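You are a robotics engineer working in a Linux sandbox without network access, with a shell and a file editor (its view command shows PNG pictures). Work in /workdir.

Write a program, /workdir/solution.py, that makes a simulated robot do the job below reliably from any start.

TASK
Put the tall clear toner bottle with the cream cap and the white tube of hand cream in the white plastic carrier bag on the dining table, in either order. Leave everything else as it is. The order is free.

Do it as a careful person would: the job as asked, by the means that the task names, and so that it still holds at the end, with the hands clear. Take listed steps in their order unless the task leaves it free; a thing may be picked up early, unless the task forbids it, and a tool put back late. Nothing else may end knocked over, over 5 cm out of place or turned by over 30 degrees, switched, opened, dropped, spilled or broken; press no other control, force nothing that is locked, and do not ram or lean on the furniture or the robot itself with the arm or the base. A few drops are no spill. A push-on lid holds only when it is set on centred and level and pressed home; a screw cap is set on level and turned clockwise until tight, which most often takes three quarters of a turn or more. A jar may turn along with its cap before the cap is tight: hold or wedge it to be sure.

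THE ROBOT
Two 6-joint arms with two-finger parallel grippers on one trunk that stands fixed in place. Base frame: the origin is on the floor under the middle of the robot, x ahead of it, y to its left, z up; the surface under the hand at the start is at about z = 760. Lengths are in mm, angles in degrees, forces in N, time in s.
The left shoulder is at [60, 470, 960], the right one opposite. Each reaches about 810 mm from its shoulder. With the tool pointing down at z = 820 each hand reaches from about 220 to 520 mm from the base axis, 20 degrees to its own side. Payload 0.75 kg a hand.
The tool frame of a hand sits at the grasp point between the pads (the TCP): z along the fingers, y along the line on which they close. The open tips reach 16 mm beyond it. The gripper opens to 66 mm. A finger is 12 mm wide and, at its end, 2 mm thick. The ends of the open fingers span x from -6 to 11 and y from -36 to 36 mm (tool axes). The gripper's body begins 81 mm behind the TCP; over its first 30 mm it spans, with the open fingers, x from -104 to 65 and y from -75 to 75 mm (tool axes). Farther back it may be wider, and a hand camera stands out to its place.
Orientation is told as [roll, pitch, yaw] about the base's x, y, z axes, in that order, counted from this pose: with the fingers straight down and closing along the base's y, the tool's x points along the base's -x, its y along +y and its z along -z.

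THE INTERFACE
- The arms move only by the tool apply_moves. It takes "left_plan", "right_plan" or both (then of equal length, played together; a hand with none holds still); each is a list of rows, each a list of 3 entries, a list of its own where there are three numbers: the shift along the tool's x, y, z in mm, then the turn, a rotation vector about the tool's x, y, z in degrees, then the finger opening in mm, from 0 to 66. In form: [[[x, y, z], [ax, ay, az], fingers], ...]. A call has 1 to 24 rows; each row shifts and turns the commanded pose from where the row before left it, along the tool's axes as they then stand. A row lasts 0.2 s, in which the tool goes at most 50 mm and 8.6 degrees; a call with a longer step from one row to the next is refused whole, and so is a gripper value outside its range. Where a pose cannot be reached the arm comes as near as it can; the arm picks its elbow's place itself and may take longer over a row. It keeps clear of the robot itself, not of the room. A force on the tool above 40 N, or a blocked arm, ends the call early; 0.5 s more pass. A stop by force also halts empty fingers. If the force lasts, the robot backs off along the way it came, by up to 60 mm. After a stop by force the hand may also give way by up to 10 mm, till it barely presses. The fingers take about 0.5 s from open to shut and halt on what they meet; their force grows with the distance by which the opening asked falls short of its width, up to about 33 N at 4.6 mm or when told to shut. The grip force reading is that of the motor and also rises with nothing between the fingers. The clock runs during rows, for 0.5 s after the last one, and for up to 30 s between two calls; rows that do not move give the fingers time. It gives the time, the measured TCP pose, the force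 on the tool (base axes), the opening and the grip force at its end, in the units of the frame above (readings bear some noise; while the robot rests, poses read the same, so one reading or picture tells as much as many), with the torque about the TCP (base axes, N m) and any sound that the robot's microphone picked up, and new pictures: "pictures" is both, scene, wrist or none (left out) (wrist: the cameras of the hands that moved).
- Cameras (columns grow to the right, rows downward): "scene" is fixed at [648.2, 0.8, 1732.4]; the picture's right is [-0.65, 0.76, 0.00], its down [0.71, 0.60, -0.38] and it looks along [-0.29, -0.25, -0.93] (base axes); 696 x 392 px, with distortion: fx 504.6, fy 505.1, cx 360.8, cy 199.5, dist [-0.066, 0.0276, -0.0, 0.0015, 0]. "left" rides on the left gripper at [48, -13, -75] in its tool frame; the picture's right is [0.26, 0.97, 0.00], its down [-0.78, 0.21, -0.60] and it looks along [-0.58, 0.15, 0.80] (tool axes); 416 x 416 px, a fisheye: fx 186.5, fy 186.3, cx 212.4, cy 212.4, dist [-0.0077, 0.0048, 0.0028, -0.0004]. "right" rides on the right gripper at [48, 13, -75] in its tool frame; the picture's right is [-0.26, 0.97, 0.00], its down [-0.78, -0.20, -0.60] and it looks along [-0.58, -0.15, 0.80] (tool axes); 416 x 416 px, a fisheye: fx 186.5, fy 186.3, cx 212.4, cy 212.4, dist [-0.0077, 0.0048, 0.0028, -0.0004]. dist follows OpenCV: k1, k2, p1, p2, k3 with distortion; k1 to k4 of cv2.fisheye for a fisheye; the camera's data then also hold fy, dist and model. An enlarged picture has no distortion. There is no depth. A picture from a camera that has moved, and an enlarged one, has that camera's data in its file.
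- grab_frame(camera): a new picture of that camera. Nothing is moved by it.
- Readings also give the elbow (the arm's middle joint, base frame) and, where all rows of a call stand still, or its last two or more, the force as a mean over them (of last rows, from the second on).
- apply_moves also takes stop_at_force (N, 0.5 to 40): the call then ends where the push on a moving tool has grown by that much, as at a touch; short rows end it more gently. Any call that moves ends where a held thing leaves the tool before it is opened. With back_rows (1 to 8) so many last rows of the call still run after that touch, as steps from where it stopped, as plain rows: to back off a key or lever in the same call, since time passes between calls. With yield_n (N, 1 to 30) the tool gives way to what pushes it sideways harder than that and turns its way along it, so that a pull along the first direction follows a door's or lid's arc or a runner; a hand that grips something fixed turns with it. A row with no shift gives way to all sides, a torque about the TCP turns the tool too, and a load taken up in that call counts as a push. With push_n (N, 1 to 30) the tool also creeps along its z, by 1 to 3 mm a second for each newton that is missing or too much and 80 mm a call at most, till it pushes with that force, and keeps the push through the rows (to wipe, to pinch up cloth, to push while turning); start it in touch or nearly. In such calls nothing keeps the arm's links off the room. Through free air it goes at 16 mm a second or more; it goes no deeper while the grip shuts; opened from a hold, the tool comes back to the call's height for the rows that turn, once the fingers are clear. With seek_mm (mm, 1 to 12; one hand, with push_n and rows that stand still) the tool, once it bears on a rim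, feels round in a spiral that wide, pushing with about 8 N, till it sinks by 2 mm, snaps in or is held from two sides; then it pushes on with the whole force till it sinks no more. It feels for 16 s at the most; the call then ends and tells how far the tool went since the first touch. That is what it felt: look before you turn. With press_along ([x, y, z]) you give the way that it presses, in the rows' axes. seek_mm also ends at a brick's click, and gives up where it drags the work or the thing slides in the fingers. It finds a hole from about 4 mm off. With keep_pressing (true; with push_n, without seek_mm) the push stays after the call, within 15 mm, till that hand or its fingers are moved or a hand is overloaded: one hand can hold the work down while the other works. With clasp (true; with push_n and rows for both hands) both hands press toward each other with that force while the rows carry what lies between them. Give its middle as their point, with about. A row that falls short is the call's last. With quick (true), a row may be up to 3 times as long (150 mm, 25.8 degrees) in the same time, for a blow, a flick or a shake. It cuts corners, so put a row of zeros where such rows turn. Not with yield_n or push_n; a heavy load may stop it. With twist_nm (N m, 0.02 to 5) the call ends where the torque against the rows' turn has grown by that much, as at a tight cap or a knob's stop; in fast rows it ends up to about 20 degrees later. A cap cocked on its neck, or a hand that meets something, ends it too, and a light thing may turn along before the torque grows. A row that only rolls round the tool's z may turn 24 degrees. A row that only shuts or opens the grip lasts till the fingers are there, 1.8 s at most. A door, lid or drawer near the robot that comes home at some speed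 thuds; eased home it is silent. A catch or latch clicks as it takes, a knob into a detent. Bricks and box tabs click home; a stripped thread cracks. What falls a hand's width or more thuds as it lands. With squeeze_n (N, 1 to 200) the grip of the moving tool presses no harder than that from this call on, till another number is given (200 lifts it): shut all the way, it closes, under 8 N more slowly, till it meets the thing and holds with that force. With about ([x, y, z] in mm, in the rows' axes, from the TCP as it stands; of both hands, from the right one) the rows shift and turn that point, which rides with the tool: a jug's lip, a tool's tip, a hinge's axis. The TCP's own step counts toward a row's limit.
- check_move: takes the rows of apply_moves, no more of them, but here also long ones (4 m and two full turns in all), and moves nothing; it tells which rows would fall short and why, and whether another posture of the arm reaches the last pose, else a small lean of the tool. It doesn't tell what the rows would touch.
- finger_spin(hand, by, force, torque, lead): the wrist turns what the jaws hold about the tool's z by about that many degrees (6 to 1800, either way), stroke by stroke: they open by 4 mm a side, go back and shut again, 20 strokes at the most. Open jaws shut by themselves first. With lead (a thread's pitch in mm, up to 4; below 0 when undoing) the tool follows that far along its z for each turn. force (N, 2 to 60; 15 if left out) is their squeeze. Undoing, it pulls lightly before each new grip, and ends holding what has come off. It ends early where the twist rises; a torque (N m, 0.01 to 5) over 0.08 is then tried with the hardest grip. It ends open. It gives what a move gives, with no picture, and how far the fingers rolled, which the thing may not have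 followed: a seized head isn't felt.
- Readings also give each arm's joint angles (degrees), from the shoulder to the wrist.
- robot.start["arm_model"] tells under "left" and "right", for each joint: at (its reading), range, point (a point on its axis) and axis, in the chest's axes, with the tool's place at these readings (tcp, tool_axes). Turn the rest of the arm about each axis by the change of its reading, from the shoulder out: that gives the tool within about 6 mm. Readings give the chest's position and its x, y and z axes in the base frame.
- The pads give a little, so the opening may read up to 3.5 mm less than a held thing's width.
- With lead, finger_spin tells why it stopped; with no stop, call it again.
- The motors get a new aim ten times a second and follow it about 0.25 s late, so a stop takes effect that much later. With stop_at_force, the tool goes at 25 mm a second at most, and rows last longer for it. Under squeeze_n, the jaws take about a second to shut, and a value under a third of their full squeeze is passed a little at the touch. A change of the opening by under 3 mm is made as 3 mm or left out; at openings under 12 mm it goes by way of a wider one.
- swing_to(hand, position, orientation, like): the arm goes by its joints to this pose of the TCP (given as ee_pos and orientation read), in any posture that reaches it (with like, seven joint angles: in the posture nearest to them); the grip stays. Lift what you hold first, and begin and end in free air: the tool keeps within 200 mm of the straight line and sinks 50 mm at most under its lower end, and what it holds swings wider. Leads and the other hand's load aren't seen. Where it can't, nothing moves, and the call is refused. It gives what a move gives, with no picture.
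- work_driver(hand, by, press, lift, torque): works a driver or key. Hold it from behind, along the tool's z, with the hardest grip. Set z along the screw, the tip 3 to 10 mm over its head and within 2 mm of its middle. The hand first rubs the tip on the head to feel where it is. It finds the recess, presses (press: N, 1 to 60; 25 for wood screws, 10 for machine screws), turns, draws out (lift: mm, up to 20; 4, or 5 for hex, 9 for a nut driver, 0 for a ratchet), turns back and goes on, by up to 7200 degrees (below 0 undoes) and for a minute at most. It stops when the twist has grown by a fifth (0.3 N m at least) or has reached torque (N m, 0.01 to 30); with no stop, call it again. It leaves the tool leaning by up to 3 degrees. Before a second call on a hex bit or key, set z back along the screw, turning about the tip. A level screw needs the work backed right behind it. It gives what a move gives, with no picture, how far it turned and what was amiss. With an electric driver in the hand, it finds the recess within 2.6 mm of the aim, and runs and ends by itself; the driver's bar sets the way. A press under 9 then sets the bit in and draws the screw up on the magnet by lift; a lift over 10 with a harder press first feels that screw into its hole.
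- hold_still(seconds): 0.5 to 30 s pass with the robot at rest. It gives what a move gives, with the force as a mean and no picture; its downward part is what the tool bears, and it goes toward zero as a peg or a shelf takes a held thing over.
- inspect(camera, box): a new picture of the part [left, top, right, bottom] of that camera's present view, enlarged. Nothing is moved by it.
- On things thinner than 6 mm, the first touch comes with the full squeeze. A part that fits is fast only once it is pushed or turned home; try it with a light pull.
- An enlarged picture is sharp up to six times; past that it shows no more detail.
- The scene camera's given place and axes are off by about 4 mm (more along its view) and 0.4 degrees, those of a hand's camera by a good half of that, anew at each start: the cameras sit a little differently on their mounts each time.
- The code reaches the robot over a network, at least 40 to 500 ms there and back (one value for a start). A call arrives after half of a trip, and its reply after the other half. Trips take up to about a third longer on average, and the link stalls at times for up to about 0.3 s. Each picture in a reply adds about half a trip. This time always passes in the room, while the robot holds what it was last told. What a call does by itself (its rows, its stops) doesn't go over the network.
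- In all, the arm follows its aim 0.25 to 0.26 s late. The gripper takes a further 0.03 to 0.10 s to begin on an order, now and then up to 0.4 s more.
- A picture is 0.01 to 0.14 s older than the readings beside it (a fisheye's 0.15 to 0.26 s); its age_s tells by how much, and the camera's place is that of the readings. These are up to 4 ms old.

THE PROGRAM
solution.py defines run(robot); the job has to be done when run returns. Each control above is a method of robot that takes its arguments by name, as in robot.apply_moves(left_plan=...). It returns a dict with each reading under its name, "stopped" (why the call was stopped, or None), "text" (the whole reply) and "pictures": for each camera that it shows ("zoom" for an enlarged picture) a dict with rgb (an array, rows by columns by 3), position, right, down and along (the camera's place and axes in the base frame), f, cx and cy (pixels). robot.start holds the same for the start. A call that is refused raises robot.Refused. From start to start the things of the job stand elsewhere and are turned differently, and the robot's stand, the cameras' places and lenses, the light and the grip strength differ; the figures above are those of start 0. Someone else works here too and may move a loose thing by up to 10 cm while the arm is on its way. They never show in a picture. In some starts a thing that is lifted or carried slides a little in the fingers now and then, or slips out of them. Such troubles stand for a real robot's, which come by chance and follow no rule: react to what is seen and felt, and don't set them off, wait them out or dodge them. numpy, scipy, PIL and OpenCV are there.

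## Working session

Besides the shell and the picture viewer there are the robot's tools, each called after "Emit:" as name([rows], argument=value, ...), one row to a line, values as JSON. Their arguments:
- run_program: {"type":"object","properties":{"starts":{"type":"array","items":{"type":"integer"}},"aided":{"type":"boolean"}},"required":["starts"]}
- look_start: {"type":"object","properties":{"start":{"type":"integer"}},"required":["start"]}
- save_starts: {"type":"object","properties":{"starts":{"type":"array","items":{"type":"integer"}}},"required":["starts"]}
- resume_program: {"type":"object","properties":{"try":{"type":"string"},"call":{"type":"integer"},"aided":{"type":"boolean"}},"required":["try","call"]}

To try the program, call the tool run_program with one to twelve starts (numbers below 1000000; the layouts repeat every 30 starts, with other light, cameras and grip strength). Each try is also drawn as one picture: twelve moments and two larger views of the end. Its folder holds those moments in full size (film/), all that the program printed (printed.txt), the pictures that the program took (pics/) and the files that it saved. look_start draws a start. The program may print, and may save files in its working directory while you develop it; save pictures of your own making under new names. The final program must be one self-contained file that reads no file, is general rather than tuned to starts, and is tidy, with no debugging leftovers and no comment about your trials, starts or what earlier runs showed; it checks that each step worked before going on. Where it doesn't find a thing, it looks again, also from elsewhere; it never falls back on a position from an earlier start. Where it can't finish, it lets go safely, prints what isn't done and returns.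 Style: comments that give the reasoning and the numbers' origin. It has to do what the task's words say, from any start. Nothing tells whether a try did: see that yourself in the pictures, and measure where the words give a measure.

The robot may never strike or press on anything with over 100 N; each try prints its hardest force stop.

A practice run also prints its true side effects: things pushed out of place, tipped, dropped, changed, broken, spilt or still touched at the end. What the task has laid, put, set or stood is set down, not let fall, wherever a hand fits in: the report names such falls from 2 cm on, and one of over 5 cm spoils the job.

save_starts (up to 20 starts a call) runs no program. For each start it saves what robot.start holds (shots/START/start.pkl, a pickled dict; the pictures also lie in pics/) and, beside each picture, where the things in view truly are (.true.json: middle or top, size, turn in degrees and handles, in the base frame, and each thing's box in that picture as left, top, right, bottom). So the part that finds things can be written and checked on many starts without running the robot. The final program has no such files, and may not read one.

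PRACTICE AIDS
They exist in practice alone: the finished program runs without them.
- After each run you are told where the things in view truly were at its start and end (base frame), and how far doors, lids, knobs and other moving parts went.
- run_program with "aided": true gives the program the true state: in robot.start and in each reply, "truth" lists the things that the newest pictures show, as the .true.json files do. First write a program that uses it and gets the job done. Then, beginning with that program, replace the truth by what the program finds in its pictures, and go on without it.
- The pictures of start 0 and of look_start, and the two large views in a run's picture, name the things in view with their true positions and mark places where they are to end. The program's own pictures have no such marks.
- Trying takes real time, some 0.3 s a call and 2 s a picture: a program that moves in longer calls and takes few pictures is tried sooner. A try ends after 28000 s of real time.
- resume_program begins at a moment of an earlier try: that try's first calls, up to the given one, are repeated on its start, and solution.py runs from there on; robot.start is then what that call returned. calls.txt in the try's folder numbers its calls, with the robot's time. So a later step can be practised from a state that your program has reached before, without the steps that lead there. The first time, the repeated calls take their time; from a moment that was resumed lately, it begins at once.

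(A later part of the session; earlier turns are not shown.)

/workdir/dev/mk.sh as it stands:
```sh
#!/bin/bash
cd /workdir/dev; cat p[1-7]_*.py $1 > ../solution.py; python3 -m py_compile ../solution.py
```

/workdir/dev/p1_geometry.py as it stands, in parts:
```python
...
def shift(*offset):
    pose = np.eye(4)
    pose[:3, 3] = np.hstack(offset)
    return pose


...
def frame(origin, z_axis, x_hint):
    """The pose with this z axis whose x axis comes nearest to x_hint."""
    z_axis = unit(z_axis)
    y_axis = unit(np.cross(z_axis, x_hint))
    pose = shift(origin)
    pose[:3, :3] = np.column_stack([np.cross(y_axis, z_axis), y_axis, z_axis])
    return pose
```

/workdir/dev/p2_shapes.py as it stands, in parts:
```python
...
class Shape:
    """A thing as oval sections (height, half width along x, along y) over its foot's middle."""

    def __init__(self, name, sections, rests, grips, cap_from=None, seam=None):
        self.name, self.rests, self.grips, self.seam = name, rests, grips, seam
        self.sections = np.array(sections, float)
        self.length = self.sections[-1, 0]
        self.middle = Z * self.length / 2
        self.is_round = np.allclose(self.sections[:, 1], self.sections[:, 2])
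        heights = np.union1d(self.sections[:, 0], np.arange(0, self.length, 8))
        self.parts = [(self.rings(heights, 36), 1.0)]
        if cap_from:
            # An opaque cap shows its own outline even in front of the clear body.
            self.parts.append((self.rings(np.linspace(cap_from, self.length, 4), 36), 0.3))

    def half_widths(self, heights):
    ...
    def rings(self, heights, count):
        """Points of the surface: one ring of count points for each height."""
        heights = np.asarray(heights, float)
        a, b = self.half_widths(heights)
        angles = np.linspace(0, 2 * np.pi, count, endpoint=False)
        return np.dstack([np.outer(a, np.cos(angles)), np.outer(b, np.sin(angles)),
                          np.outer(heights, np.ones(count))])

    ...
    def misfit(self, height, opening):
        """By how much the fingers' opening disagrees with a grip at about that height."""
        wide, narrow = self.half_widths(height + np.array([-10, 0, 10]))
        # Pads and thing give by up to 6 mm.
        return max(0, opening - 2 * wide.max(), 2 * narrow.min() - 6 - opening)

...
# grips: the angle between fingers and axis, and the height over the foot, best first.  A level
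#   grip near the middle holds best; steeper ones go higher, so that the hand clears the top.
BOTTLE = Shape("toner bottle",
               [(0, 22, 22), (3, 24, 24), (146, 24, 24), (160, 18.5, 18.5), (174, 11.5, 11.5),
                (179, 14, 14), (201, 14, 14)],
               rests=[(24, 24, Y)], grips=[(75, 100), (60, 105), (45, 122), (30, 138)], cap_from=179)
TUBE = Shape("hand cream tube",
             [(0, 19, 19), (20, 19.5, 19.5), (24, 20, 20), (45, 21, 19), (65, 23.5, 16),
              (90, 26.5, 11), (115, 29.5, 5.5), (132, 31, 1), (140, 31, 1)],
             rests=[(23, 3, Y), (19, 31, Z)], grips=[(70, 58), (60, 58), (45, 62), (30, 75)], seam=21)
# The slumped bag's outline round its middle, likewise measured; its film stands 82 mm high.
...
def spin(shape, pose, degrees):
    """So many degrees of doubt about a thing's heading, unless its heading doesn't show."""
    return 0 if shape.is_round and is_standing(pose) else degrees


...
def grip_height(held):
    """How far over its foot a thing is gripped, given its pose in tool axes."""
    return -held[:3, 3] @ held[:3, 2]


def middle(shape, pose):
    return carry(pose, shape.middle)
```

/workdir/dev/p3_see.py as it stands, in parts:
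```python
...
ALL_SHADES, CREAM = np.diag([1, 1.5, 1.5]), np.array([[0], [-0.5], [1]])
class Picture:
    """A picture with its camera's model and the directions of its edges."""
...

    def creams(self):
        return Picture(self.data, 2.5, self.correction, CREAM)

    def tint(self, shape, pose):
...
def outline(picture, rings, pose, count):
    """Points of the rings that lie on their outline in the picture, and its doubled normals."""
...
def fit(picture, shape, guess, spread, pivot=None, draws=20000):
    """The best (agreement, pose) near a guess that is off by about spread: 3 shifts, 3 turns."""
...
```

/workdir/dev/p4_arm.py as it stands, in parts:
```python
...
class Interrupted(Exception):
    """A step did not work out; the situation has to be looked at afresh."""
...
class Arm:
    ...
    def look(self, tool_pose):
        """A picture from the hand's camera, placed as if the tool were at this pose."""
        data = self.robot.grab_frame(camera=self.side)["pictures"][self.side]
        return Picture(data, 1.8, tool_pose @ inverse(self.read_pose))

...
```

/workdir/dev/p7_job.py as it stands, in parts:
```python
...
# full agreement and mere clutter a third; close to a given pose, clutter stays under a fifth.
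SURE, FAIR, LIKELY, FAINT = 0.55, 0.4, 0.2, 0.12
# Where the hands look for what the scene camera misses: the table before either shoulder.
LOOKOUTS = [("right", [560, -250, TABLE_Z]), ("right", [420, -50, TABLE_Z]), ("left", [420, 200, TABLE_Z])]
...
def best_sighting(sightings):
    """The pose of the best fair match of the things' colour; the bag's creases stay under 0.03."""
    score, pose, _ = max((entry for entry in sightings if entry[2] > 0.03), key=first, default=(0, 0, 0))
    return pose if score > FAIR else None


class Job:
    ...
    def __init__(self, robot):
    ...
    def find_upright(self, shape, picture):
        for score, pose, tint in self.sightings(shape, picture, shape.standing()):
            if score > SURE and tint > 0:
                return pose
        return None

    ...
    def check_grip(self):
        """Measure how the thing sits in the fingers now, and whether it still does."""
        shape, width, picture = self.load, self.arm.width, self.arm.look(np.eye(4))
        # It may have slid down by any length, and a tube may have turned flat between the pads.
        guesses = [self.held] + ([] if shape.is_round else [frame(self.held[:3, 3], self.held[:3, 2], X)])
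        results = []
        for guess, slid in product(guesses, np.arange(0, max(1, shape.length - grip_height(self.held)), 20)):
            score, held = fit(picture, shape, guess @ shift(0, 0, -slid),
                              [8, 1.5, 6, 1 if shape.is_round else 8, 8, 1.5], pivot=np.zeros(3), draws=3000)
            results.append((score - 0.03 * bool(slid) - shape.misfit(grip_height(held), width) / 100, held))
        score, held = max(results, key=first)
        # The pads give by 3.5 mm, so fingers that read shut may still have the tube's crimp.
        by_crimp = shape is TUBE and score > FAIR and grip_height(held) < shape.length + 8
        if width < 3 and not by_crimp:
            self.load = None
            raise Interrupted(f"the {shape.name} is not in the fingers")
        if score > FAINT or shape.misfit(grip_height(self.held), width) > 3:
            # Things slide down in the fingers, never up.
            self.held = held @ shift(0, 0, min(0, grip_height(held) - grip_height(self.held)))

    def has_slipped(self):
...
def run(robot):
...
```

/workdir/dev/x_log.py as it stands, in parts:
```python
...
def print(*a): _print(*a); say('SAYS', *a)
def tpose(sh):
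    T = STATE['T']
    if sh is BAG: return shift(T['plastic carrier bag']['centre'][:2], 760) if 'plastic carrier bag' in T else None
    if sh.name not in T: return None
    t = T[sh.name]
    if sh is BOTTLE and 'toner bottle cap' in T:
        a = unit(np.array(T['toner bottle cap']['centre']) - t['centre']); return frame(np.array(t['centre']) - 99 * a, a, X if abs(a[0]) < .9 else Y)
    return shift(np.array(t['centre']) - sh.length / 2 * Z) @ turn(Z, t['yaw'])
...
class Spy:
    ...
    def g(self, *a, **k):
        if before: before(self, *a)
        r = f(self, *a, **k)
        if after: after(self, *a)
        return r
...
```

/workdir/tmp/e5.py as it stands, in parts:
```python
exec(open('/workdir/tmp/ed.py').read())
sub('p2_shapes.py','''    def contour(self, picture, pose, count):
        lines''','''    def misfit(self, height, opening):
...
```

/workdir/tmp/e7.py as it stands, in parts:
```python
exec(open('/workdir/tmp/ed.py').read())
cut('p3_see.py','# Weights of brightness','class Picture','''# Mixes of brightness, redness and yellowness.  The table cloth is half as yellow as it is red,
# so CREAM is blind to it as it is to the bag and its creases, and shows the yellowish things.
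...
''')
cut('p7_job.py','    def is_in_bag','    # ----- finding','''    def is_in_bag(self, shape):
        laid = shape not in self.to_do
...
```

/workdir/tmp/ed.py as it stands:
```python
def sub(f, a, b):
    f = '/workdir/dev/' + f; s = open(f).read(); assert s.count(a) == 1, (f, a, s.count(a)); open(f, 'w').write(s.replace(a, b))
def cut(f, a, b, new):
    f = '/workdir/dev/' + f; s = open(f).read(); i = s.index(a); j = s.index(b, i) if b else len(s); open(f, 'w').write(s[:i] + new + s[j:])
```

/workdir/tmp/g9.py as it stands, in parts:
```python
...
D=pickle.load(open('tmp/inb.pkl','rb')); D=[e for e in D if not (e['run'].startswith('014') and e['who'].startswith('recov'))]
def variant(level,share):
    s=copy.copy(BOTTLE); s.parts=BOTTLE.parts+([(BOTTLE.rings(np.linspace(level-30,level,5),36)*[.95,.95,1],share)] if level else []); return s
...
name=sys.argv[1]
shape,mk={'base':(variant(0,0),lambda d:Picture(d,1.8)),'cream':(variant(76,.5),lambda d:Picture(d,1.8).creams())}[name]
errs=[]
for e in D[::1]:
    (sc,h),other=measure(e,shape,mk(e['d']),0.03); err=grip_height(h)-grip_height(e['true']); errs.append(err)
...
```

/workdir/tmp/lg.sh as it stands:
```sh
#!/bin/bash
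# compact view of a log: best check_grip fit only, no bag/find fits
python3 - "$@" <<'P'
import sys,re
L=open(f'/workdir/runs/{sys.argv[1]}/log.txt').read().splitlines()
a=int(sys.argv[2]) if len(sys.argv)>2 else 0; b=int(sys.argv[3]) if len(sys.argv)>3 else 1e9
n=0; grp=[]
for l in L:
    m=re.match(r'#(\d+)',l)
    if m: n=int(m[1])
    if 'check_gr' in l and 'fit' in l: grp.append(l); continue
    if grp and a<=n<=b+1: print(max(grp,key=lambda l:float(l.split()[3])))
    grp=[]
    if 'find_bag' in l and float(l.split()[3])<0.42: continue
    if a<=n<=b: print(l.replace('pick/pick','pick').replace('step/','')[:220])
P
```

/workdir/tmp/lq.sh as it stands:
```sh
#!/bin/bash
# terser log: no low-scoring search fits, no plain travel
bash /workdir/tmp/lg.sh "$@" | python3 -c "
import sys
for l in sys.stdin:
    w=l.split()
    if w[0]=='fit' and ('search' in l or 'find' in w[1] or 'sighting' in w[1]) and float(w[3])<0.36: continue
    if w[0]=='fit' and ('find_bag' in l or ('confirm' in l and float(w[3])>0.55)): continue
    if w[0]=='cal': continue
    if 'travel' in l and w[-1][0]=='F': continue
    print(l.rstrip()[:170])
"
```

```bash
cd /workdir; python3 - <<'E'
s=open('tmp/g9.py').read()
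s=s.replace("'cream':(variant(76,.5),lambda d:Picture(d,1.8).creams())}","'c4':(variant(76,.5),lambda d:Picture(d,4,weights=CREAM)),'mix':(variant(76,.5),lambda d:Picture(d,3,weights=np.hstack([ALL_SHADES,6*CREAM])))}")
s=s.replace("for e in D[::1]:","for e in [e for e in D if e['run'].split('start')[1] in ('4','272','27','3','9','20','267','7')]:")
open('tmp/g9.py','w').write(s)
E
(python3 tmp/g9.py mix > tmp/g9c.out 2>&1 &) ; timeout 570 python3 tmp/g9.py c4 > tmp/g9d.out 2>&1; sleep 5; paste <(cut -c1-75 tmp/g9c.out) <(cut -d' ' -f5- tmp/g9d.out)
```

```text
014_start20 pick true 96 err 3 score 0.37 other 0.23 ang 4	err 2 score 0.57 other 0.39 ang 4
014_start20 stand true 97 err -17 score 0.25 other 0.25 ang 6	err -3 score 0.38 other 0.33 ang 8
014_start20 pick true 98 err -5 score 0.31 other 0.20 ang 2	err -2 score 0.49 other 0.31 ang 3
014_start20 lay_i true 106 err -10 score 0.32 other 0.26 ang 2	err -10 score 0.46 other 0.27 ang 3
014_start7 pick true 95 err 2 score 0.34 other 0.24 ang 1	err 2 score 0.47 other 0.33 ang 2
014_start7 lay_i true 103 err -5 score 0.38 other 0.28 ang 2	err -6 score 0.43 other 0.30 ang 3
015_start20 pick true 97 err 5 score 0.38 other 0.22 ang 4	err 3 score 0.59 other 0.37 ang 4
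015_start20 stand true 101 err 1 score 0.34 other 0.22 ang 6	err 1 score 0.50 other 0.24 ang 7
015_start20 pick true 98 err -6 score 0.28 other 0.17 ang 2	err -3 score 0.45 other 0.29 ang 3
015_start20 lay_i true 107 err -6 score 0.31 other 0.27 ang 3	err -11 score 0.45 other 0.35 ang 3
015_start4 pick true 100 err -2 score 0.17 other 0.12 ang 2	err -2 score 0.27 other 0.19 ang 2
015_start4 lay_i true 92 err 5 score 0.23 other 0.20 ang 2	err 5 score 0.30 other 0.26 ang 3
015_start7 pick true 96 err 1 score 0.32 other 0.21 ang 1	err 2 score 0.47 other 0.34 ang 1
015_start7 lay_i true 158 err -4 score 0.26 other 0.18 ang 1	err -2 score 0.35 other 0.24 ang 2
015_start7 recov true 158 err -4 score 0.36 other 0.00 ang 1	err -3 score 0.42 other 0.00 ang 1
017_start27 pick true 98 err -1 score 0.21 other 0.14 ang 4	err -0 score 0.31 other 0.19 ang 1
017_start27 carry true 99 err -1 score 0.26 other 0.16 ang 2	err -1 score 0.34 other 0.24 ang 2
017_start3 pick true 99 err -2 score 0.20 other 0.10 ang 2	err -3 score 0.35 other 0.19 ang 2
017_start3 carry true 107 err -12 score 0.27 other 0.20 ang 2	err -11 score 0.33 other 0.26 ang 2
017_start4 pick true 134 err -33 score 0.12 other 0.12 ang 3	err -2 score 0.19 other 0.16 ang 2
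017_start4 carry true 125 err 2 score 0.16 other 0.04 ang 1	err 7 score 0.23 other 0.00 ang 3
017_start7 pick true 98 err -1 score 0.34 other 0.23 ang 1	err -1 score 0.49 other 0.34 ang 2
017_start7 carry true 105 err -8 score 0.37 other 0.27 ang 2	err -8 score 0.42 other 0.29 ang 2
018_start4 pick true 99 err -2 score 0.19 other 0.15 ang 2	err -2 score 0.32 other 0.23 ang 2
018_start4 carry true 92 err 6 score 0.20 other 0.17 ang 1	err 6 score 0.28 other 0.24 ang 2
018_start7 pick true 101 err 5 score 0.36 other 0.30 ang 1	err 5 score 0.56 other 0.38 ang 1
018_start9 pick true 100 err 1 score 0.21 other 0.13 ang 3	err 1 score 0.39 other 0.24 ang 3
018_start9 carry true 101 err 5 score 0.25 other 0.14 ang 2	err 6 score 0.35 other 0.22 ang 5
019_start9 pick true 139 err 0 score 0.18 other 0.15 ang 2	err 1 score 0.33 other 0.26 ang 2
019_start9 recov true 139 err 1 score 0.22 other 0.05 ang 2	err 2 score 0.38 other 0.16 ang 3
019_start9 pick true 100 err 1 score 0.21 other 0.12 ang 3	err 1 score 0.39 other 0.25 ang 3
019_start9 pick true 106 err -0 score 0.48 other 0.30 ang 1	err 0 score 0.57 other 0.29 ang 1
019_start9 carry true 111 err -6 score 0.32 other 0.23 ang 3	err -6 score 0.43 other 0.24 ang 3
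019_start9 pick true 99 err -1 score 0.21 other 0.14 ang 2	err -1 score 0.34 other 0.23 ang 3
019_start9 carry true 100 err 6 score 0.23 other 0.15 ang 2	err 6 score 0.33 other 0.21 ang 3
026_start267 pick true 97 err 1 score 0.22 other 0.13 ang 2	err 0 score 0.33 other 0.22 ang 3
026_start267 carry true 104 err 3 score 0.28 other 0.21 ang 2	err 3 score 0.32 other 0.22 ang 3
026_start267 carry true 105 err 2 score 0.30 other 0.22 ang 2	err 2 score 0.35 other 0.24 ang 3
026_start272 pick true 123 err -0 score 0.13 other 0.13 ang 2	err 0 score 0.23 other 0.13 ang 2
026_start272 carry true 121 err -16 score 0.20 other 0.20 ang 4	err 4 score 0.29 other 0.19 ang 2
mix mean -2.3 sd 7.4 [ 5.9  6.3  7.8 10.2 11.5 15.6 17.5 33.3]	4.5 [ 5.6  6.2  6.3  7.3  8.4 10.4 10.9 11.3]
```

```bash
cd /workdir; cat > tmp/g10.py <<'E'
exec(open('/workdir/tmp/lib.py').read())
if not os.path.exists('tmp/int.pkl'):
    D=[]
    for f in sorted(glob.glob('runs/01[7-9]_start*/log.pkl')+glob.glob('runs/026*/log.pkl')):
        L=pickle.load(open(f,'rb')); seen=set()
        for e in L['fits']:
            who,name,d,guess,spread,kw,score,pose,T,ap,w=e
            if who[-1]!='check_grip' or name!=TUBE.name or TUBE.name not in T or w<3 or id(d['rgb']) in seen: continue
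            seen.add(id(d['rgb'])); t=T[TUBE.name]
            if np.linalg.norm(t['centre']-ap[:3,3])>80: continue
            D.append(dict(run=f[5:-8],who=who[-2],d=d,guess=guess,w=w,ap=ap,centre=np.array(t['centre']),tilt=t.get('tilt',0)))
    pickle.dump(D,open('tmp/int.pkl','wb'))
D=pickle.load(open('tmp/int.pkl','rb'))
def measure(e,pic):
    shape=TUBE; g=e['guess']; res=[]
    for gg,slid in product([g,frame(g[:3,3],g[:3,2],X)],np.arange(0,max(1,shape.length-grip_height(g)),20)):
        sc,h=fit(pic,shape,gg@shift(0,0,-slid),[8,1.5,6,8,8,1.5],pivot=np.zeros(3),draws=3000)
        res.append((sc-.03*bool(slid)-shape.misfit(grip_height(h),e['w'])/100,h))
    return max(res,key=first)
mk={'base':lambda d:Picture(d,1.8),'c4':lambda d:Picture(d,4,weights=CREAM),'c3':lambda d:Picture(d,3,weights=CREAM)}[sys.argv[1]]
E=[]
for e in D:
    sc,h=measure(e,mk(e['d'])); P=e['ap']@h; al=(middle(TUBE,P)-e['centre'])@P[:3,2]; ti=np.degrees(np.arccos(P[2,2]))-e['tilt']; E.append((al,ti))
    print(e['run'],e['who'][:5],'w%.0f'%e['w'],'s %3.0f along %3.0f tilt %3.0f score %.2f'%(grip_height(h),al,ti,sc),flush=True)
print('a b c sd',np.std(E,0),np.abs(E).max(0))
E
python3 - <<'E'
import subprocess
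subprocess.run("cd /workdir; timeout 20 python3 tmp/g10.py base >/dev/null; (python3 tmp/g10.py base > tmp/g10a.out 2>&1 &) ; timeout 540 python3 tmp/g10.py c4 > tmp/g10b.out 2>&1; sleep 8",shell=True)
E
paste tmp/g10a.out <(cut -d' ' -f4- tmp/g10b.out)
```

```text
017_start16 pick w32 s  53 along  40 tilt  -0 score 0.62	s  72 along  20 tilt   3 score 0.41
017_start16 carry w20 s  95 along   2 tilt  -2 score 0.40	s  86 along  11 tilt   4 score 0.33
017_start16 carry w20 s  89 along   7 tilt  -1 score 0.42	s 105 along  -9 tilt  -2 score 0.38
017_start16 pick w42 s  54 along   1 tilt   1 score 0.55	s  59 along  -3 tilt   5 score 0.47
017_start16 carry w41 s  52 along   4 tilt   1 score 0.42	s  51 along   5 tilt  -1 score 0.39
017_start19 pick w36 s  56 along  -1 tilt   4 score 0.42	s  59 along  -5 tilt   2 score 0.34
017_start19 carry w36 s  55 along  -1 tilt   1 score 0.40	s  55 along  -0 tilt   1 score 0.38
017_start2 pick w36 s  58 along   3 tilt   1 score 0.45	s  82 along -20 tilt   4 score 0.33
017_start2 carry w34 s  59 along   1 tilt   0 score 0.46	s  61 along  -1 tilt   5 score 0.35
017_start2 carry w34 s  59 along   2 tilt  -1 score 0.45	s  60 along   0 tilt   0 score 0.34
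017_start2 pick w38 s  70 along   3 tilt   1 score 0.66	s  74 along  -2 tilt   4 score 0.42
017_start2 recov w10 s 148 along -17 tilt   9 score 0.53	s 130 along   2 tilt   2 score 0.34
017_start2 recov w10 s 151 along -20 tilt  15 score 0.51	s 128 along   4 tilt   4 score 0.32
017_start2 recov w11 s 151 along -21 tilt  14 score 0.51	s 128 along   3 tilt   3 score 0.31
017_start2 recov w11 s 149 along -20 tilt  16 score 0.51	s 128 along   3 tilt   5 score 0.32
017_start2 recov w11 s 149 along -21 tilt  14 score 0.52	s 127 along   3 tilt   5 score 0.30
017_start21 pick w44 s  63 along  -2 tilt   4 score 0.42	s  80 along -20 tilt   4 score 0.23
017_start21 carry w43 s  63 along   3 tilt  -2 score 0.51	s  66 along   0 tilt  -2 score 0.32
017_start21 pick w26 s  68 along   2 tilt  -0 score 0.49	s  68 along   4 tilt   7 score 0.36
017_start21 carry w24 s  70 along   0 tilt   3 score 0.46	s  69 along   2 tilt   5 score 0.36
017_start21 carry w24 s  68 along   7 tilt  13 score 0.41	s  66 along   7 tilt   4 score 0.34
017_start25 pick w39 s  54 along  -0 tilt  -1 score 0.52	s  59 along  -5 tilt   2 score 0.34
017_start25 carry w39 s  54 along   1 tilt   2 score 0.55	s  56 along  -1 tilt   3 score 0.43
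017_start26 pick w36 s  56 along   1 tilt   1 score 0.62	s  59 along  -2 tilt   4 score 0.42
017_start26 carry w36 s  56 along   2 tilt   2 score 0.49	s  58 along   1 tilt   2 score 0.40
017_start27 pick w42 s  54 along  -0 tilt  -1 score 0.47	s  56 along  -3 tilt   3 score 0.32
017_start27 carry w41 s  48 along   2 tilt  -4 score 0.41	s  52 along  -1 tilt  -1 score 0.37
017_start28 pick w33 s  55 along  -1 tilt   1 score 0.48	s  58 along  -4 tilt   3 score 0.30
017_start28 carry w33 s  55 along  -4 tilt   5 score 0.38	s  55 along  -4 tilt   5 score 0.37
017_start3 pick w33 s  53 along   3 tilt   2 score 0.36	s  55 along   1 tilt   6 score 0.27
017_start3 carry w33 s  52 along  10 tilt   2 score 0.33	s  54 along   8 tilt   4 score 0.37
017_start4 pick w36 s  56 along   1 tilt   2 score 0.51	s  57 along  -2 tilt   4 score 0.26
017_start4 carry w36 s  56 along  -7 tilt   3 score 0.41	s  58 along  -9 tilt   4 score 0.37
017_start7 pick w32 s  54 along  -1 tilt   4 score 0.43	s  70 along -18 tilt   0 score 0.31
017_start7 carry w31 s  56 along  -1 tilt   3 score 0.47	s  73 along -19 tilt  -1 score 0.32
017_start7 carry w28 s  59 along   3 tilt   5 score 0.45	s  56 along   8 tilt   9 score 0.38
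017_start7 carry w28 s  58 along   7 tilt   6 score 0.43	s  73 along -10 tilt  -0 score 0.34
018_start16 pick w20 s  90 along   7 tilt   3 score 0.41	s 144 along -55 tilt  34 score 0.28
018_start16 recov w20 s  94 along   3 tilt   2 score 0.42	s  86 along  11 tilt   9 score 0.30
018_start16 pick w29 s  55 along  -0 tilt   4 score 0.56	s  57 along  -3 tilt   1 score 0.39
018_start16 carry w29 s  55 along   1 tilt  -3 score 0.53	s  57 along  -2 tilt  -1 score 0.37
018_start16 pick w43 s  56 along   1 tilt   2 score 0.55	s  60 along  -2 tilt   5 score 0.48
018_start16 carry w41 s  51 along  -3 tilt   2 score 0.40	s  52 along  -4 tilt   2 score 0.42
018_start16 carry w41 s  51 along   1 tilt   1 score 0.40	s  49 along   2 tilt   0 score 0.35
018_start2 pick w36 s  55 along   4 tilt   1 score 0.46	s  76 along -16 tilt   9 score 0.34
018_start2 carry w36 s  57 along   3 tilt  -1 score 0.48	s  61 along  -1 tilt   2 score 0.31
018_start2 pick w37 s  55 along   3 tilt   0 score 0.68	s  58 along  -1 tilt   5 score 0.43
018_start2 carry w36 s  55 along   0 tilt   3 score 0.50	s  56 along  -0 tilt   3 score 0.45
018_start25 pick w39 s  57 along  -2 tilt   4 score 0.53	s  58 along  -4 tilt   1 score 0.36
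018_start25 carry w39 s  55 along  -2 tilt   1 score 0.56	s  73 along -20 tilt   0 score 0.37
018_start4 pick w37 s  54 along   2 tilt   2 score 0.54	s  57 along  -1 tilt   2 score 0.26
018_start4 carry w36 s  53 along  -4 tilt   3 score 0.39	s  54 along  -6 tilt   3 score 0.32
018_start7 pick w38 s  55 along  -0 tilt   3 score 0.44	s  75 along -21 tilt   1 score 0.35
018_start7 carry w38 s  56 along  -0 tilt   1 score 0.52	s  75 along -20 tilt   3 score 0.35
018_start7 pick w26 s  73 along   4 tilt   1 score 0.49	s 101 along -24 tilt   6 score 0.33
018_start7 recov w26 s  76 along  -0 tilt  -0 score 0.52	s  75 along   2 tilt   2 score 0.35
018_start7 pick w29 s  88 along   5 tilt  -3 score 0.46	s 108 along -16 tilt  -2 score 0.30
018_start7 recov w29 s  89 along   4 tilt  -5 score 0.50	s  85 along   9 tilt   4 score 0.30
018_start7 pick w32 s  53 along   0 tilt   1 score 0.49	s  54 along  -1 tilt   6 score 0.32
018_start7 carry w32 s  54 along   0 tilt   0 score 0.48	s  56 along  -1 tilt   4 score 0.32
018_start7 pick w32 s  55 along   1 tilt   2 score 0.51	s  56 along  -0 tilt   8 score 0.34
018_start7 carry w32 s  55 along  -1 tilt   1 score 0.44	s  57 along  -2 tilt   5 score 0.33
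018_start7 pick w32 s  55 along   1 tilt   2 score 0.47	s  59 along  -3 tilt   9 score 0.32
018_start7 carry w32 s  55 along   1 tilt   3 score 0.45	s  57 along  -2 tilt   7 score 0.32
018_start7 pick w32 s  54 along   1 tilt   1 score 0.52	s  55 along  -0 tilt   5 score 0.33
018_start7 carry w32 s  54 along   2 tilt   1 score 0.47	s  76 along -21 tilt   2 score 0.31
018_start7 pick w32 s  56 along  -1 tilt   2 score 0.49	s  59 along  -3 tilt   7 score 0.33
018_start7 carry w32 s  56 along  -0 tilt   1 score 0.45	s  57 along  -1 tilt   7 score 0.34
018_start7 pick w32 s  54 along   1 tilt   1 score 0.51	s  55 along   0 tilt   6 score 0.33
018_start7 carry w32 s  54 along   1 tilt   1 score 0.47	s  55 along   0 tilt   6 score 0.31
018_start7 pick w20 s 114 along -13 tilt  -3 score 0.41	s 123 along -20 tilt   4 score 0.29
018_start7 recov w20 s 114 along -13 tilt  -4 score 0.47	s 118 along -16 tilt  -2 score 0.33
018_start7 pick w43 s  56 along   1 tilt   0 score 0.47	s  60 along  -5 tilt   1 score 0.32
018_start7 carry w43 s  55 along   2 tilt  -0 score 0.55	s  58 along  -2 tilt   3 score 0.35
018_start7 pick w39 s  55 along   1 tilt  -1 score 0.51	s  59 along  -3 tilt   3 score 0.49
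018_start7 carry w39 s  55 along   2 tilt   1 score 0.46	s  59 along  -2 tilt   2 score 0.46
018_start9 pick w38 s  56 along  -1 tilt  -1 score 0.48	s  59 along  -4 tilt   3 score 0.39
018_start9 carry w37 s  57 along  -5 tilt   2 score 0.29	s  58 along  -6 tilt   2 score 0.27
019_start0 pick w41 s  55 along   3 tilt   0 score 0.63	s  58 along  -0 tilt   4 score 0.53
019_start5 pick w32 s  55 along   0 tilt   1 score 0.48	s  56 along   0 tilt   1 score 0.37
019_start5 carry w22 s 100 along  -7 tilt  -5 score 0.41	s 103 along -11 tilt  -2 score 0.44
019_start5 recov w22 s  99 along  -8 tilt  -5 score 0.48	s 102 along -13 tilt  -1 score 0.47
019_start5 carry w22 s  97 along  -1 tilt  -5 score 0.42	s 109 along -15 tilt  -8 score 0.38
019_start5 pick w33 s  55 along   2 tilt   1 score 0.58	s  56 along   0 tilt   1 score 0.40
019_start5 carry w33 s  54 along   1 tilt   3 score 0.39	s  57 along  -2 tilt   7 score 0.36
019_start9 pick w18 s 110 along  -0 tilt  -0 score 0.55	s 110 along  -1 tilt   0 score 0.45
019_start9 recov w18 s 108 along   2 tilt   1 score 0.59	s 108 along   1 tilt   0 score 0.49
019_start9 pick w22 s 119 along -22 tilt   8 score 0.50	s 100 along  -4 tilt   1 score 0.43
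019_start9 recov w22 s 119 along -22 tilt   8 score 0.55	s 115 along -18 tilt   4 score 0.42
019_start9 pick w35 s  54 along   3 tilt   0 score 0.58	s  62 along  -4 tilt   6 score 0.37
019_start9 pick w44 s  57 along   2 tilt   1 score 0.52	s  75 along -17 tilt   5 score 0.28
019_start9 carry w42 s  55 along   6 tilt  -0 score 0.68	s  58 along   3 tilt   2 score 0.42
019_start9 carry w42 s  55 along   6 tilt   1 score 0.62	s  57 along   3 tilt   3 score 0.40
019_start9 pick w39 s  51 along  -1 tilt   2 score 0.31	s  55 along  -6 tilt   0 score 0.22
019_start9 carry w39 s  53 along  -4 tilt   0 score 0.33	s  54 along  -5 tilt   2 score 0.33
026_start101 pick w42 s  57 along   1 tilt   2 score 0.57	s  76 along -18 tilt   9 score 0.37
026_start101 carry w42 s  58 along   3 tilt  -1 score 0.53	s  79 along -18 tilt   7 score 0.32
026_start101 pick w30 s  55 along  -0 tilt   1 score 0.44	s  57 along  -1 tilt   5 score 0.31
026_start101 carry w30 s  54 along   0 tilt   4 score 0.36	s  54 along   0 tilt   5 score 0.37
026_start118 pick w32 s  52 along   1 tilt   2 score 0.49	s  55 along  -0 tilt  10 score 0.37
026_start118 carry w32 s  52 along   1 tilt   6 score 0.37	s  52 along   0 tilt   2 score 0.38
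026_start227 pick w37 s  55 along   3 tilt   1 score 0.66	s  58 along  -0 tilt   8 score 0.35
026_start227 carry w37 s  54 along   3 tilt   3 score 0.49	s  55 along   1 tilt   2 score 0.41
026_start236 pick w37 s  57 along   1 tilt   0 score 0.65	s  59 along  -2 tilt   1 score 0.36
026_start236 carry w37 s  56 along  -9 tilt   2 score 0.53	s  57 along -10 tilt   0 score 0.42
026_start267 pick w42 s  54 along  -1 tilt   1 score 0.43	s  56 along  -3 tilt   1 score 0.35
026_start267 carry w41 s  51 along  -3 tilt   2 score 0.46	s  74 along -25 tilt  -0 score 0.39
026_start272 pick w39 s  57 along   0 tilt   2 score 0.42	s  57 along  -1 tilt  -0 score 0.32
026_start272 carry w39 s  57 along   3 tilt  -0 score 0.47	s  58 along   3 tilt   1 score 0.25
026_start272 recov w18 s  92 along   6 tilt   4 score 0.33	s 154 along -65 tilt  26 score 0.18
026_start272 pick w32 s  48 along  -0 tilt   1 score 0.41	s  51 along  -3 tilt   4 score 0.24
026_start272 carry w29 s  54 along  -7 tilt   7 score 0.49	s  55 along  -7 tilt   8 score 0.37
026_start272 carry w28 s  39 along  25 tilt  22 score 0.33	s  58 along   1 tilt   5 score 0.38
a b c sd [7.6 4.2] [39.9 22. ]	sd [11.1  4.6] [65.4 34. ]
```

```bash
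cd /workdir; python3 - <<'E'
exec(open('/workdir/tmp/ed.py').read())
sub('p2_shapes.py','def __init__(self, name, sections, rests, grips, cap_from=None, seam=None):','def __init__(self, name, sections, rests=(), grips=(), insets=(), seam=None):')
sub('p2_shapes.py','''        if cap_from:
            # An opaque cap shows its own outline even in front of the clear body.
            self.parts.append((self.rings(np.linspace(cap_from, self.length, 4), 36), 0.3))
''','''        # A cap or a liquid shows an outline of its own, even in front of the clear body.
        self.parts += [(self.rings(np.linspace(low, high, 4), 36), share) for low, high, share in insets]
''')
sub('p2_shapes.py','''#   grip near the middle holds best; steeper ones go higher, so that the hand clears the top.
''','''#   grip near the middle holds best; steeper ones go higher, so that the hand clears the top.
# insets: the heights between which a part shows by itself, and its weight beside the outline.
''')
sub('p2_shapes.py','''               rests=[(24, 24, Y)], grips=[(75, 100), (60, 105), (45, 122), (30, 138)], cap_from=179)
''','''               rests=[(24, 24, Y)], grips=[(75, 100), (60, 105), (45, 122), (30, 138)],
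               insets=[(179, 201, 0.3)])
# Between the fingers its foot is out of view, but the yellowish liquid's level shows any slide.
HELD_BOTTLE = Shape(BOTTLE.name, BOTTLE.sections, insets=[(179, 201, 0.3), (46, 76, 0.5)])
''')
sub('p3_see.py','''    def creams(self):
        return Picture(self.data, 2.5, self.correction, CREAM)
''','''    def creams(self, grain=2.5):
        """The same view with only the edges of yellowish things; colour is grainier than light."""
        return Picture(self.data, grain, self.correction, CREAM)
''')
cut('p7_job.py','''        shape, width, picture = self.load, self.arm.width, self.arm.look(np.eye(4))''','''        # The pads give by 3.5 mm''','''        shape, width, picture = self.load, self.arm.width, self.arm.look(np.eye(4))
        if shape is BOTTLE:
            model, picture, guesses = HELD_BOTTLE, picture.creams(grain=4), [self.held]
        else:
            # A tube may have turned flat between the pads.
            model, guesses = shape, [self.held, frame(self.held[:3, 3], self.held[:3, 2], X)]
        before, results = grip_height(self.held), []
        # Things slide down in the fingers by any length, but never up.
        for guess, slid in product(guesses, np.arange(0, max(1, shape.length - before), 20)):
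            score, held = fit(picture, model, guess @ shift(0, 0, -slid),
                              [8, 1.5, 6, spin(shape, np.eye(4), 7) + 1, 8, 1.5], pivot=np.zeros(3), draws=3000)
            height = grip_height(held)
            score -= 0.03 * bool(slid) + shape.misfit(height, width) / 100 + 0.3 * (height < before - 12)
            results.append((score, held @ shift(0, 0, min(0, height - before))))
        score, held = max(results, key=first)
''')
sub('p7_job.py','spin(shape, np.eye(4), 7) + 1','1 if shape.is_round else 8')
sub('p7_job.py','''        if score > FAINT or shape.misfit(grip_height(self.held), width) > 3:
            # Things slide down in the fingers, never up.
            self.held = held @ shift(0, 0, min(0, grip_height(held) - grip_height(self.held)))
''','''        if score > FAINT or shape.misfit(before, width) > 3:
            self.held = held
''')
s=open('dev/x_log.py').read().replace("if sh is BOTTLE and","if sh.name == BOTTLE.name and"); open('dev/x_log.py','w').write(s)
E
sed -n '/def check_grip/,/def has_slipped/p' dev/p7_job.py; grep -n "rests\|grips" dev/p*.py | head -20
```

```text
    def check_grip(self):
        """Measure how the thing sits in the fingers now, and whether it still does."""
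        shape, width, picture = self.load, self.arm.width, self.arm.look(np.eye(4))
        if shape is BOTTLE:
            model, picture, guesses = HELD_BOTTLE, picture.creams(grain=4), [self.held]
        else:
            # A tube may have turned flat between the pads.
            model, guesses = shape, [self.held, frame(self.held[:3, 3], self.held[:3, 2], X)]
        before, results = grip_height(self.held), []
        # Things slide down in the fingers by any length, but never up.
        for guess, slid in product(guesses, np.arange(0, max(1, shape.length - before), 20)):
            score, held = fit(picture, model, guess @ shift(0, 0, -slid),
                              [8, 1.5, 6, 1 if shape.is_round else 8, 8, 1.5], pivot=np.zeros(3), draws=3000)
            height = grip_height(held)
            score -= 0.03 * bool(slid) + shape.misfit(height, width) / 100 + 0.3 * (height < before - 12)
            results.append((score, held @ shift(0, 0, min(0, height - before))))
        score, held = max(results, key=first)
        # The pads give by 3.5 mm, so fingers that read shut may still have the tube's crimp.
        by_crimp = shape is TUBE and score > FAIR and grip_height(held) < shape.length + 8
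        if width < 3 and not by_crimp:
            self.load = None
            raise Interrupted(f"the {shape.name} is not in the fingers")
        if score > FAINT or shape.misfit(before, width) > 3:
            self.held = held

    def has_slipped(self):
dev/p2_shapes.py:8:    def __init__(self, name, sections, rests=(), grips=(), insets=(), seam=None):
dev/p2_shapes.py:9:        self.name, self.rests, self.grips, self.seam = name, rests, grips, seam
dev/p2_shapes.py:62:                for foot, top, across in self.rests for yaw in range(0, 360, 8)]
dev/p2_shapes.py:93:# rests: how high the ends of its axis are when it lies, and where its x axis then points;
dev/p2_shapes.py:95:# grips: the angle between fingers and axis, and the height over the foot, best first.  A level
dev/p2_shapes.py:101:               rests=[(24, 24, Y)], grips=[(75, 100), (60, 105), (45, 122), (30, 138)],
dev/p2_shapes.py:108:             rests=[(23, 3, Y), (19, 31, Z)], grips=[(70, 58), (60, 58), (45, 62), (30, 75)], seam=21)
dev/p5_plan.py:55:    best_angle, best_height = shape.grips[0]
dev/p5_plan.py:59:    for angle, height in from_above + shape.grips:
dev/p7_job.py:34:        self.failed_grips, self.slips, self.detours = [], 0, 0
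dev/p7_job.py:286:        self.failed_grips.append(self.places[shape] @ grip)
dev/p7_job.py:294:        self.failed_grips.pop()
dev/p7_job.py:383:        best = best_grip(arm, shape, pose, self.places_but(shape), least_angle, self.failed_grips)
dev/p7_job.py:386:            best = best_grip(arm, shape, pose, self.places_but(shape, BAG), least_angle, self.failed_grips)
```

```bash
cd /workdir; python3 - <<'E'
exec(open('/workdir/tmp/ed.py').read())
cut('p7_job.py','''        before, results = grip_height(self.held), []''','''    def has_slipped''','''        before, results = grip_height(self.held), []
        for guess, slid in product(guesses, np.arange(0, max(1, shape.length - before), 20)):
            score, held = fit(picture, model, guess @ shift(0, 0, -slid),
                              [8, 1.5, 6, 1 if shape.is_round else 8, 8, 1.5], pivot=np.zeros(3), draws=3000)
            results.append((score - 0.03 * bool(slid) - shape.misfit(grip_height(held), width) / 100, held))
        score, held = max(results, key=first)
        slid = grip_height(held) - before
        # The pads give by 3.5 mm, so fingers that read shut may still have the tube's crimp.
        by_crimp = shape is TUBE and score > FAIR and grip_height(held) < shape.length + 8
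        if width < 3 and not by_crimp:
            self.load = None
            raise Interrupted(f"the {shape.name} is not in the fingers")
        # Things slide down in the fingers, never up; a match that says so by far is a false one.
        if (score > FAINT and slid > -12) or shape.misfit(before, width) > 3:
            self.held = held @ shift(0, 0, min(0, slid))

''')
E
bash dev/mk.sh x_log.py; bash tmp/lq.sh 026_start101 | grep -E "SURVEY|PICK|SAYS|find|sight" | cut -c1-150; bash tmp/lq.sh 026_start118 | grep -E "SURVEY|PICK|SAYS|find|sighting" | cut -c1-150; for s in 236 227 267; do bash tmp/lq.sh 026_start$s | grep -E "SURVEY|SAYS|find|sighting" | cut -c1-150; done
```

```text
     fit find_upr/sighting ton 0.90 moved [1 0 0] err [-1 0 0] at [241 140] tint 0.113
     fit find_upr/sighting han 0.93 moved [-5 -1 0] err [-2 -1 0] at [355 239] tint 0.056
SURVEY [('ton', '[-395 386 100]'), ('han', '[-281 484 70]')] bag [638 -244 760] yaw 0 todo ['ton', 'han']
PICK right toner bottle [241 140 760] standing angle 60 h 104 across 28 q [60 50 69 74 50 -104] cost 2.13
     fit calibrat/sight car 0.73 moved [17 -7 1] err [12 -4 1]
     fit calibrat/sight ton 0.41 moved [-8 3 8] err [-9 4 8]
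     fit calibrat/sight ton 0.41 moved [0 4 3] err [-1 5 3]
     fit approach/sight ton 0.43 moved [-2 1 -2] err [-4 5 -2]
     fit approach/sight ton 0.42 moved [0 1 1] err [-4 5 -1]
     fit find_upr/sighting han 0.92 moved [0 -1 0] err [-2 -1 0] at [355 239] tint 0.050
     fit search/find_on_ ton 0.54 moved [4 1 0] err [-6 2 0] at [589 -214] tint 0.047
     fit search/find_on_ ton 0.36 moved [2 -2 1] err [12 -76 1] at [607 -292] tint 0.046
SURVEY [('han', '[-319 444 70]'), ('ton', '[-41 17 24]')] bag [629 -234 760] yaw -6 todo ['han']
PICK left hand cream tube [355 239 760] standing angle 70 h 57 across 15 q [-15 49 91 -48 97 149] cost 0.81
     fit calibrat/sight han 0.76 moved [11 -12 5] err [9 -13 5]
     fit calibrat/sight han 0.58 moved [-12 3 -6] err [-14 2 -6]
     fit approach/sight han 0.52 moved [0 0 1] err [-4 2 0]
     fit approach/sight han 0.55 moved [-1 0 -1] err [-5 2 -1]
     fit find_upr/sighting han 0.94 moved [0 0 0] err [-3 1 0] at [435 75] tint 0.057
     fit search/find_on_ ton 0.54 moved [5 1 -1] err [-6 1 -1] at [590 -214] tint 0.047
     fit search/find_on_ ton 0.36 moved [3 -2 0] err [13 -76 0] at [608 -292] tint 0.046
SURVEY [('han', '[-223 288 70]'), ('ton', '[-41 15 23]')] bag [629 -234 760] yaw -6 todo ['han']
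PICK right hand cream tube [435 75 760] standing angle 70 h 57 across 86 q [55 51 86 0 -26 0] cost 0.00
     fit calibrat/sight han 0.50 moved [-7 -1 -15] err [-10 0 -15]
     fit calibrat/sight han 0.58 moved [5 1 2] err [2 1 2]
     fit approach/sight han 0.59 moved [1 0 -1] err [0 3 0]
     fit approach/sight han 0.53 moved [0 1 0] err [0 4 0]
     fit search/find_on_ ton 0.62 moved [-4 -3 -2] err [-7 1 -2] at [611 -208] tint 0.048
     fit search/find_on_ ton 0.38 moved [-3 -5 -4] err [-16 -161 -4] at [602 -370] tint -0.019
     fit search/find_on_ ton 0.36 moved [-1 0 -1] err [5 -76 -1] at [624 -285] tint 0.043
     fit search/find_on_ han 0.53 moved [1 0 1] err [70 -43 -11] at [626 -256] tint 0.074
     fit search/find_on_ han 0.44 moved [-1 0 -1] err [68 -42 -1] at [624 -255] tint 0.073
     fit search/find_on_ han 0.40 moved [1 0 0] err [20 -41 -12] at [576 -254] tint 0.018
SURVEY [('ton', '[-17 26 22]')] bag [621 -238 760] yaw -14 todo []
SAYS The toner bottle is in the bag.
SAYS The hand cream tube is in the bag.
     fit find_upr/sighting ton 0.81 moved [4 0 0] err [-4 0 0] at [294 20] tint 0.119
     fit find_upr/sighting han 0.84 moved [0 -2 0] err [-3 -1 0] at [445 118] tint 0.065
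SURVEY [('ton', '[-343 225 100]'), ('han', '[-190 320 70]')] bag [642 -197 760] yaw 1 todo ['ton', 'han']
PICK right toner bottle [294 20 760] standing angle 75 h 99 across 4 q [50 37 110 -57 -54 28] cost 1.08
     fit find_upr/sighting han 0.83 moved [0 -2 0] err [-3 -1 0] at [445 118] tint 0.066
     fit search/find_on_ ton 0.58 moved [2 0 -2] err [-2 -3 -2] at [597 -170] tint 0.057
     fit search/find_on_ ton 0.39 moved [-2 1 0] err [5 -53 0] at [603 -219] tint 0.052
     fit search/find_on_ ton 0.40 moved [-2 -1 1] err [10 -50 1] at [608 -216] tint 0.050
SURVEY [('han', '[-191 307 70]'), ('ton', '[-38 20 22]')] bag [635 -189 760] yaw -0 todo ['han']
PICK right hand cream tube [445 118 760] standing angle 70 h 57 across 70 q [57 57 71 0 -19 0] cost 0.35
     fit search/find_on_ ton 0.56 moved [-1 -1 0] err [0 -2 0] at [624 -161] tint 0.041
     fit search/find_on_ han 0.43 moved [-1 2 0] err [80 -11 -11] at [634 -188] tint 0.059
     fit search/find_on_ han 0.46 moved [-3 -1 3] err [-2 -4 3] at [552 -181] tint 0.039
     fit search/find_on_ han 0.41 moved [-1 1 0] err [70 -12 0] at [624 -189] tint 0.056
     fit search/find_on_ han 0.36 moved [-1 0 0] err [30 12 0] at [584 -165] tint 0.003
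SURVEY [('ton', '[-5 28 24]'), ('han', '[-77 7 28]')] bag [629 -189 760] yaw -1 todo []
SAYS The toner bottle is in the bag.
SAYS The hand cream tube is in the bag.
     fit find_upr/sighting ton 0.82 moved [-4 -1 0] err [-1 11 0] at [236 -36] tint 0.081
     fit find_upr/sighting han 0.90 moved [-2 -2 0] err [-1 12 0] at [498 23] tint 0.024
SURVEY [('ton', '[-402 208 101]'), ('han', '[-139 260 70]')] bag [645 -232 760] yaw 2 todo ['ton', 'han']
     fit find_upr/sighting han 0.90 moved [-2 -2 0] err [-1 12 0] at [498 23] tint 0.019
     fit search/find_on_ ton 0.37 moved [-1 1 1] err [11 -60 1] at [604 -274] tint 0.034
     fit search/find_on_ ton 0.42 moved [1 -3 1] err [-2 20 1] at [591 -193] tint 0.043
SURVEY [('han', '[-150 240 70]'), ('ton', '[-43 29 25]')] bag [632 -225 760] yaw -4 todo ['han']
     fit search/find_on_ ton 0.56 moved [2 0 2] err [-1 14 2] at [617 -190] tint 0.049
     fit search/find_on_ han 0.38 moved [4 -2 -2] err [92 -22 -2] at [639 -243] tint 0.064
     fit search/find_on_ han 0.43 moved [0 0 -1] err [3 12 -1] at [550 -209] tint 0.072
     fit search/find_on_ han 0.39 moved [1 1 2] err [9 -22 2] at [556 -243] tint 0.056
SURVEY [('ton', '[-17 30 26]'), ('han', '[-82 3 12]')] bag [631 -221 760] yaw -6 todo []
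SAYS The toner bottle is in the bag.
SAYS The hand cream tube is in the bag.
     fit find_upr/sighting ton 0.81 moved [-4 2 0] err [-3 1 0] at [216 12] tint 0.082
     fit find_upr/sighting han 0.90 moved [-1 2 0] err [-3 1 0] at [529 82] tint 0.058
SURVEY [('ton', '[-417 321 100]'), ('han', '[-102 382 70]')] bag [641 -297 760] yaw 2 todo ['ton', 'han']
     fit find_upr/sighting han 0.90 moved [-1 2 0] err [-3 1 0] at [529 82] tint 0.060
     fit search/find_on_ ton 0.61 moved [0 -3 1] err [-3 -1 1] at [585 -273] tint 0.040
     fit search/find_on_ ton 0.37 moved [-1 0 0] err [16 -68 0] at [604 -340] tint 0.044
SURVEY [('han', '[-106 372 70]'), ('ton', '[-46 17 25]')] bag [631 -291 760] yaw -1 todo ['han']
     fit search/find_on_ ton 0.60 moved [0 0 -1] err [-2 -1 -1] at [610 -265] tint 0.038
     fit search/find_on_ ton 0.50 moved [23 11 2] err [-5 0 2] at [608 -264] tint 0.037
     fit search/find_on_ han 0.50 moved [1 -2 -3] err [-1 -4 -3] at [541 -286] tint 0.072
     fit search/find_on_ han 0.44 moved [1 -1 -3] err [84 -34 -3] at [626 -316] tint 0.062
     fit search/find_on_ han 0.41 moved [1 2 -2] err [79 -25 -2] at [621 -307] tint 0.058
     fit search/find_on_ han 0.37 moved [0 0 1] err [72 8 1] at [614 -274] tint 0.045
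SURVEY [('ton', '[-21 29 23]'), ('han', '[-89 3 10]')] bag [629 -295 760] yaw -3 todo []
SAYS The toner bottle is in the bag.
SAYS The hand cream tube is in the bag.
     fit find_upr/sighting ton 0.66 moved [3 2 0] err [-4 -1 0] at [363 42] tint 0.117
     fit find_upr/sighting han 0.78 moved [3 1 0] err [-3 -2 0] at [348 196] tint 0.042
SURVEY [('ton', '[-264 350 101]'), ('han', '[-275 505 70]')] bag [636 -301 760] yaw 1 todo ['ton', 'han']
     fit find_upr/sighting han 0.75 moved [3 1 0] err [-3 -2 0] at [348 196] tint 0.045
     fit search/find_on_ ton 0.54 moved [1 -3 1] err [-7 -4 1] at [586 -278] tint 0.042
     fit search/find_on_ ton 0.47 moved [21 7 0] err [-7 -5 0] at [586 -278] tint 0.042
SURVEY [('han', '[-311 480 70]'), ('ton', '[-36 27 25]')] bag [620 -308 760] yaw -5 todo ['han']
     fit search/find_on_ ton 0.50 moved [4 2 -1] err [-8 -5 -1] at [604 -273] tint 0.031
     fit search/find_on_ han 0.52 moved [-1 -1 3] err [-7 -1 3] at [539 -300] tint 0.083
SURVEY [('ton', '[-10 34 23]'), ('han', '[-71 -1 16]')] bag [609 -308 760] yaw -7 todo []
SAYS The toner bottle is in the bag.
SAYS The hand cream tube is in the bag.
```

```bash
cd /workdir; python3 - <<'E'
exec(open('/workdir/tmp/ed.py').read())
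sub('p7_job.py','''            if score > SURE and tint > 0:
''','''            if score > (SURE if tint > TINTED else CERTAIN):
''')
sub('p7_job.py','''SURE, FAIR, LIKELY, FAINT = 0.55, 0.4, 0.2, 0.12
''','''CERTAIN, SURE, FAIR, LIKELY, FAINT = 0.7, 0.55, 0.4, 0.2, 0.12
# Both things are more cream-coloured than this; the cloth and the bag's creases are less so.
TINTED = 0.03
''')
sub('p7_job.py','''    """The pose of the best fair match of the things' colour; the bag's creases stay under 0.03."""
    score, pose, _ = max((entry for entry in sightings if entry[2] > 0.03), key=first, default=(0, 0, 0))
''','''    """The pose of the best fair match that has the things' colour, or None."""
    score, pose, _ = max((entry for entry in sightings if entry[2] > TINTED), key=first, default=(0, 0, 0))
''')
E
bash dev/mk.sh x_log.py
```

```text
(no output)
```

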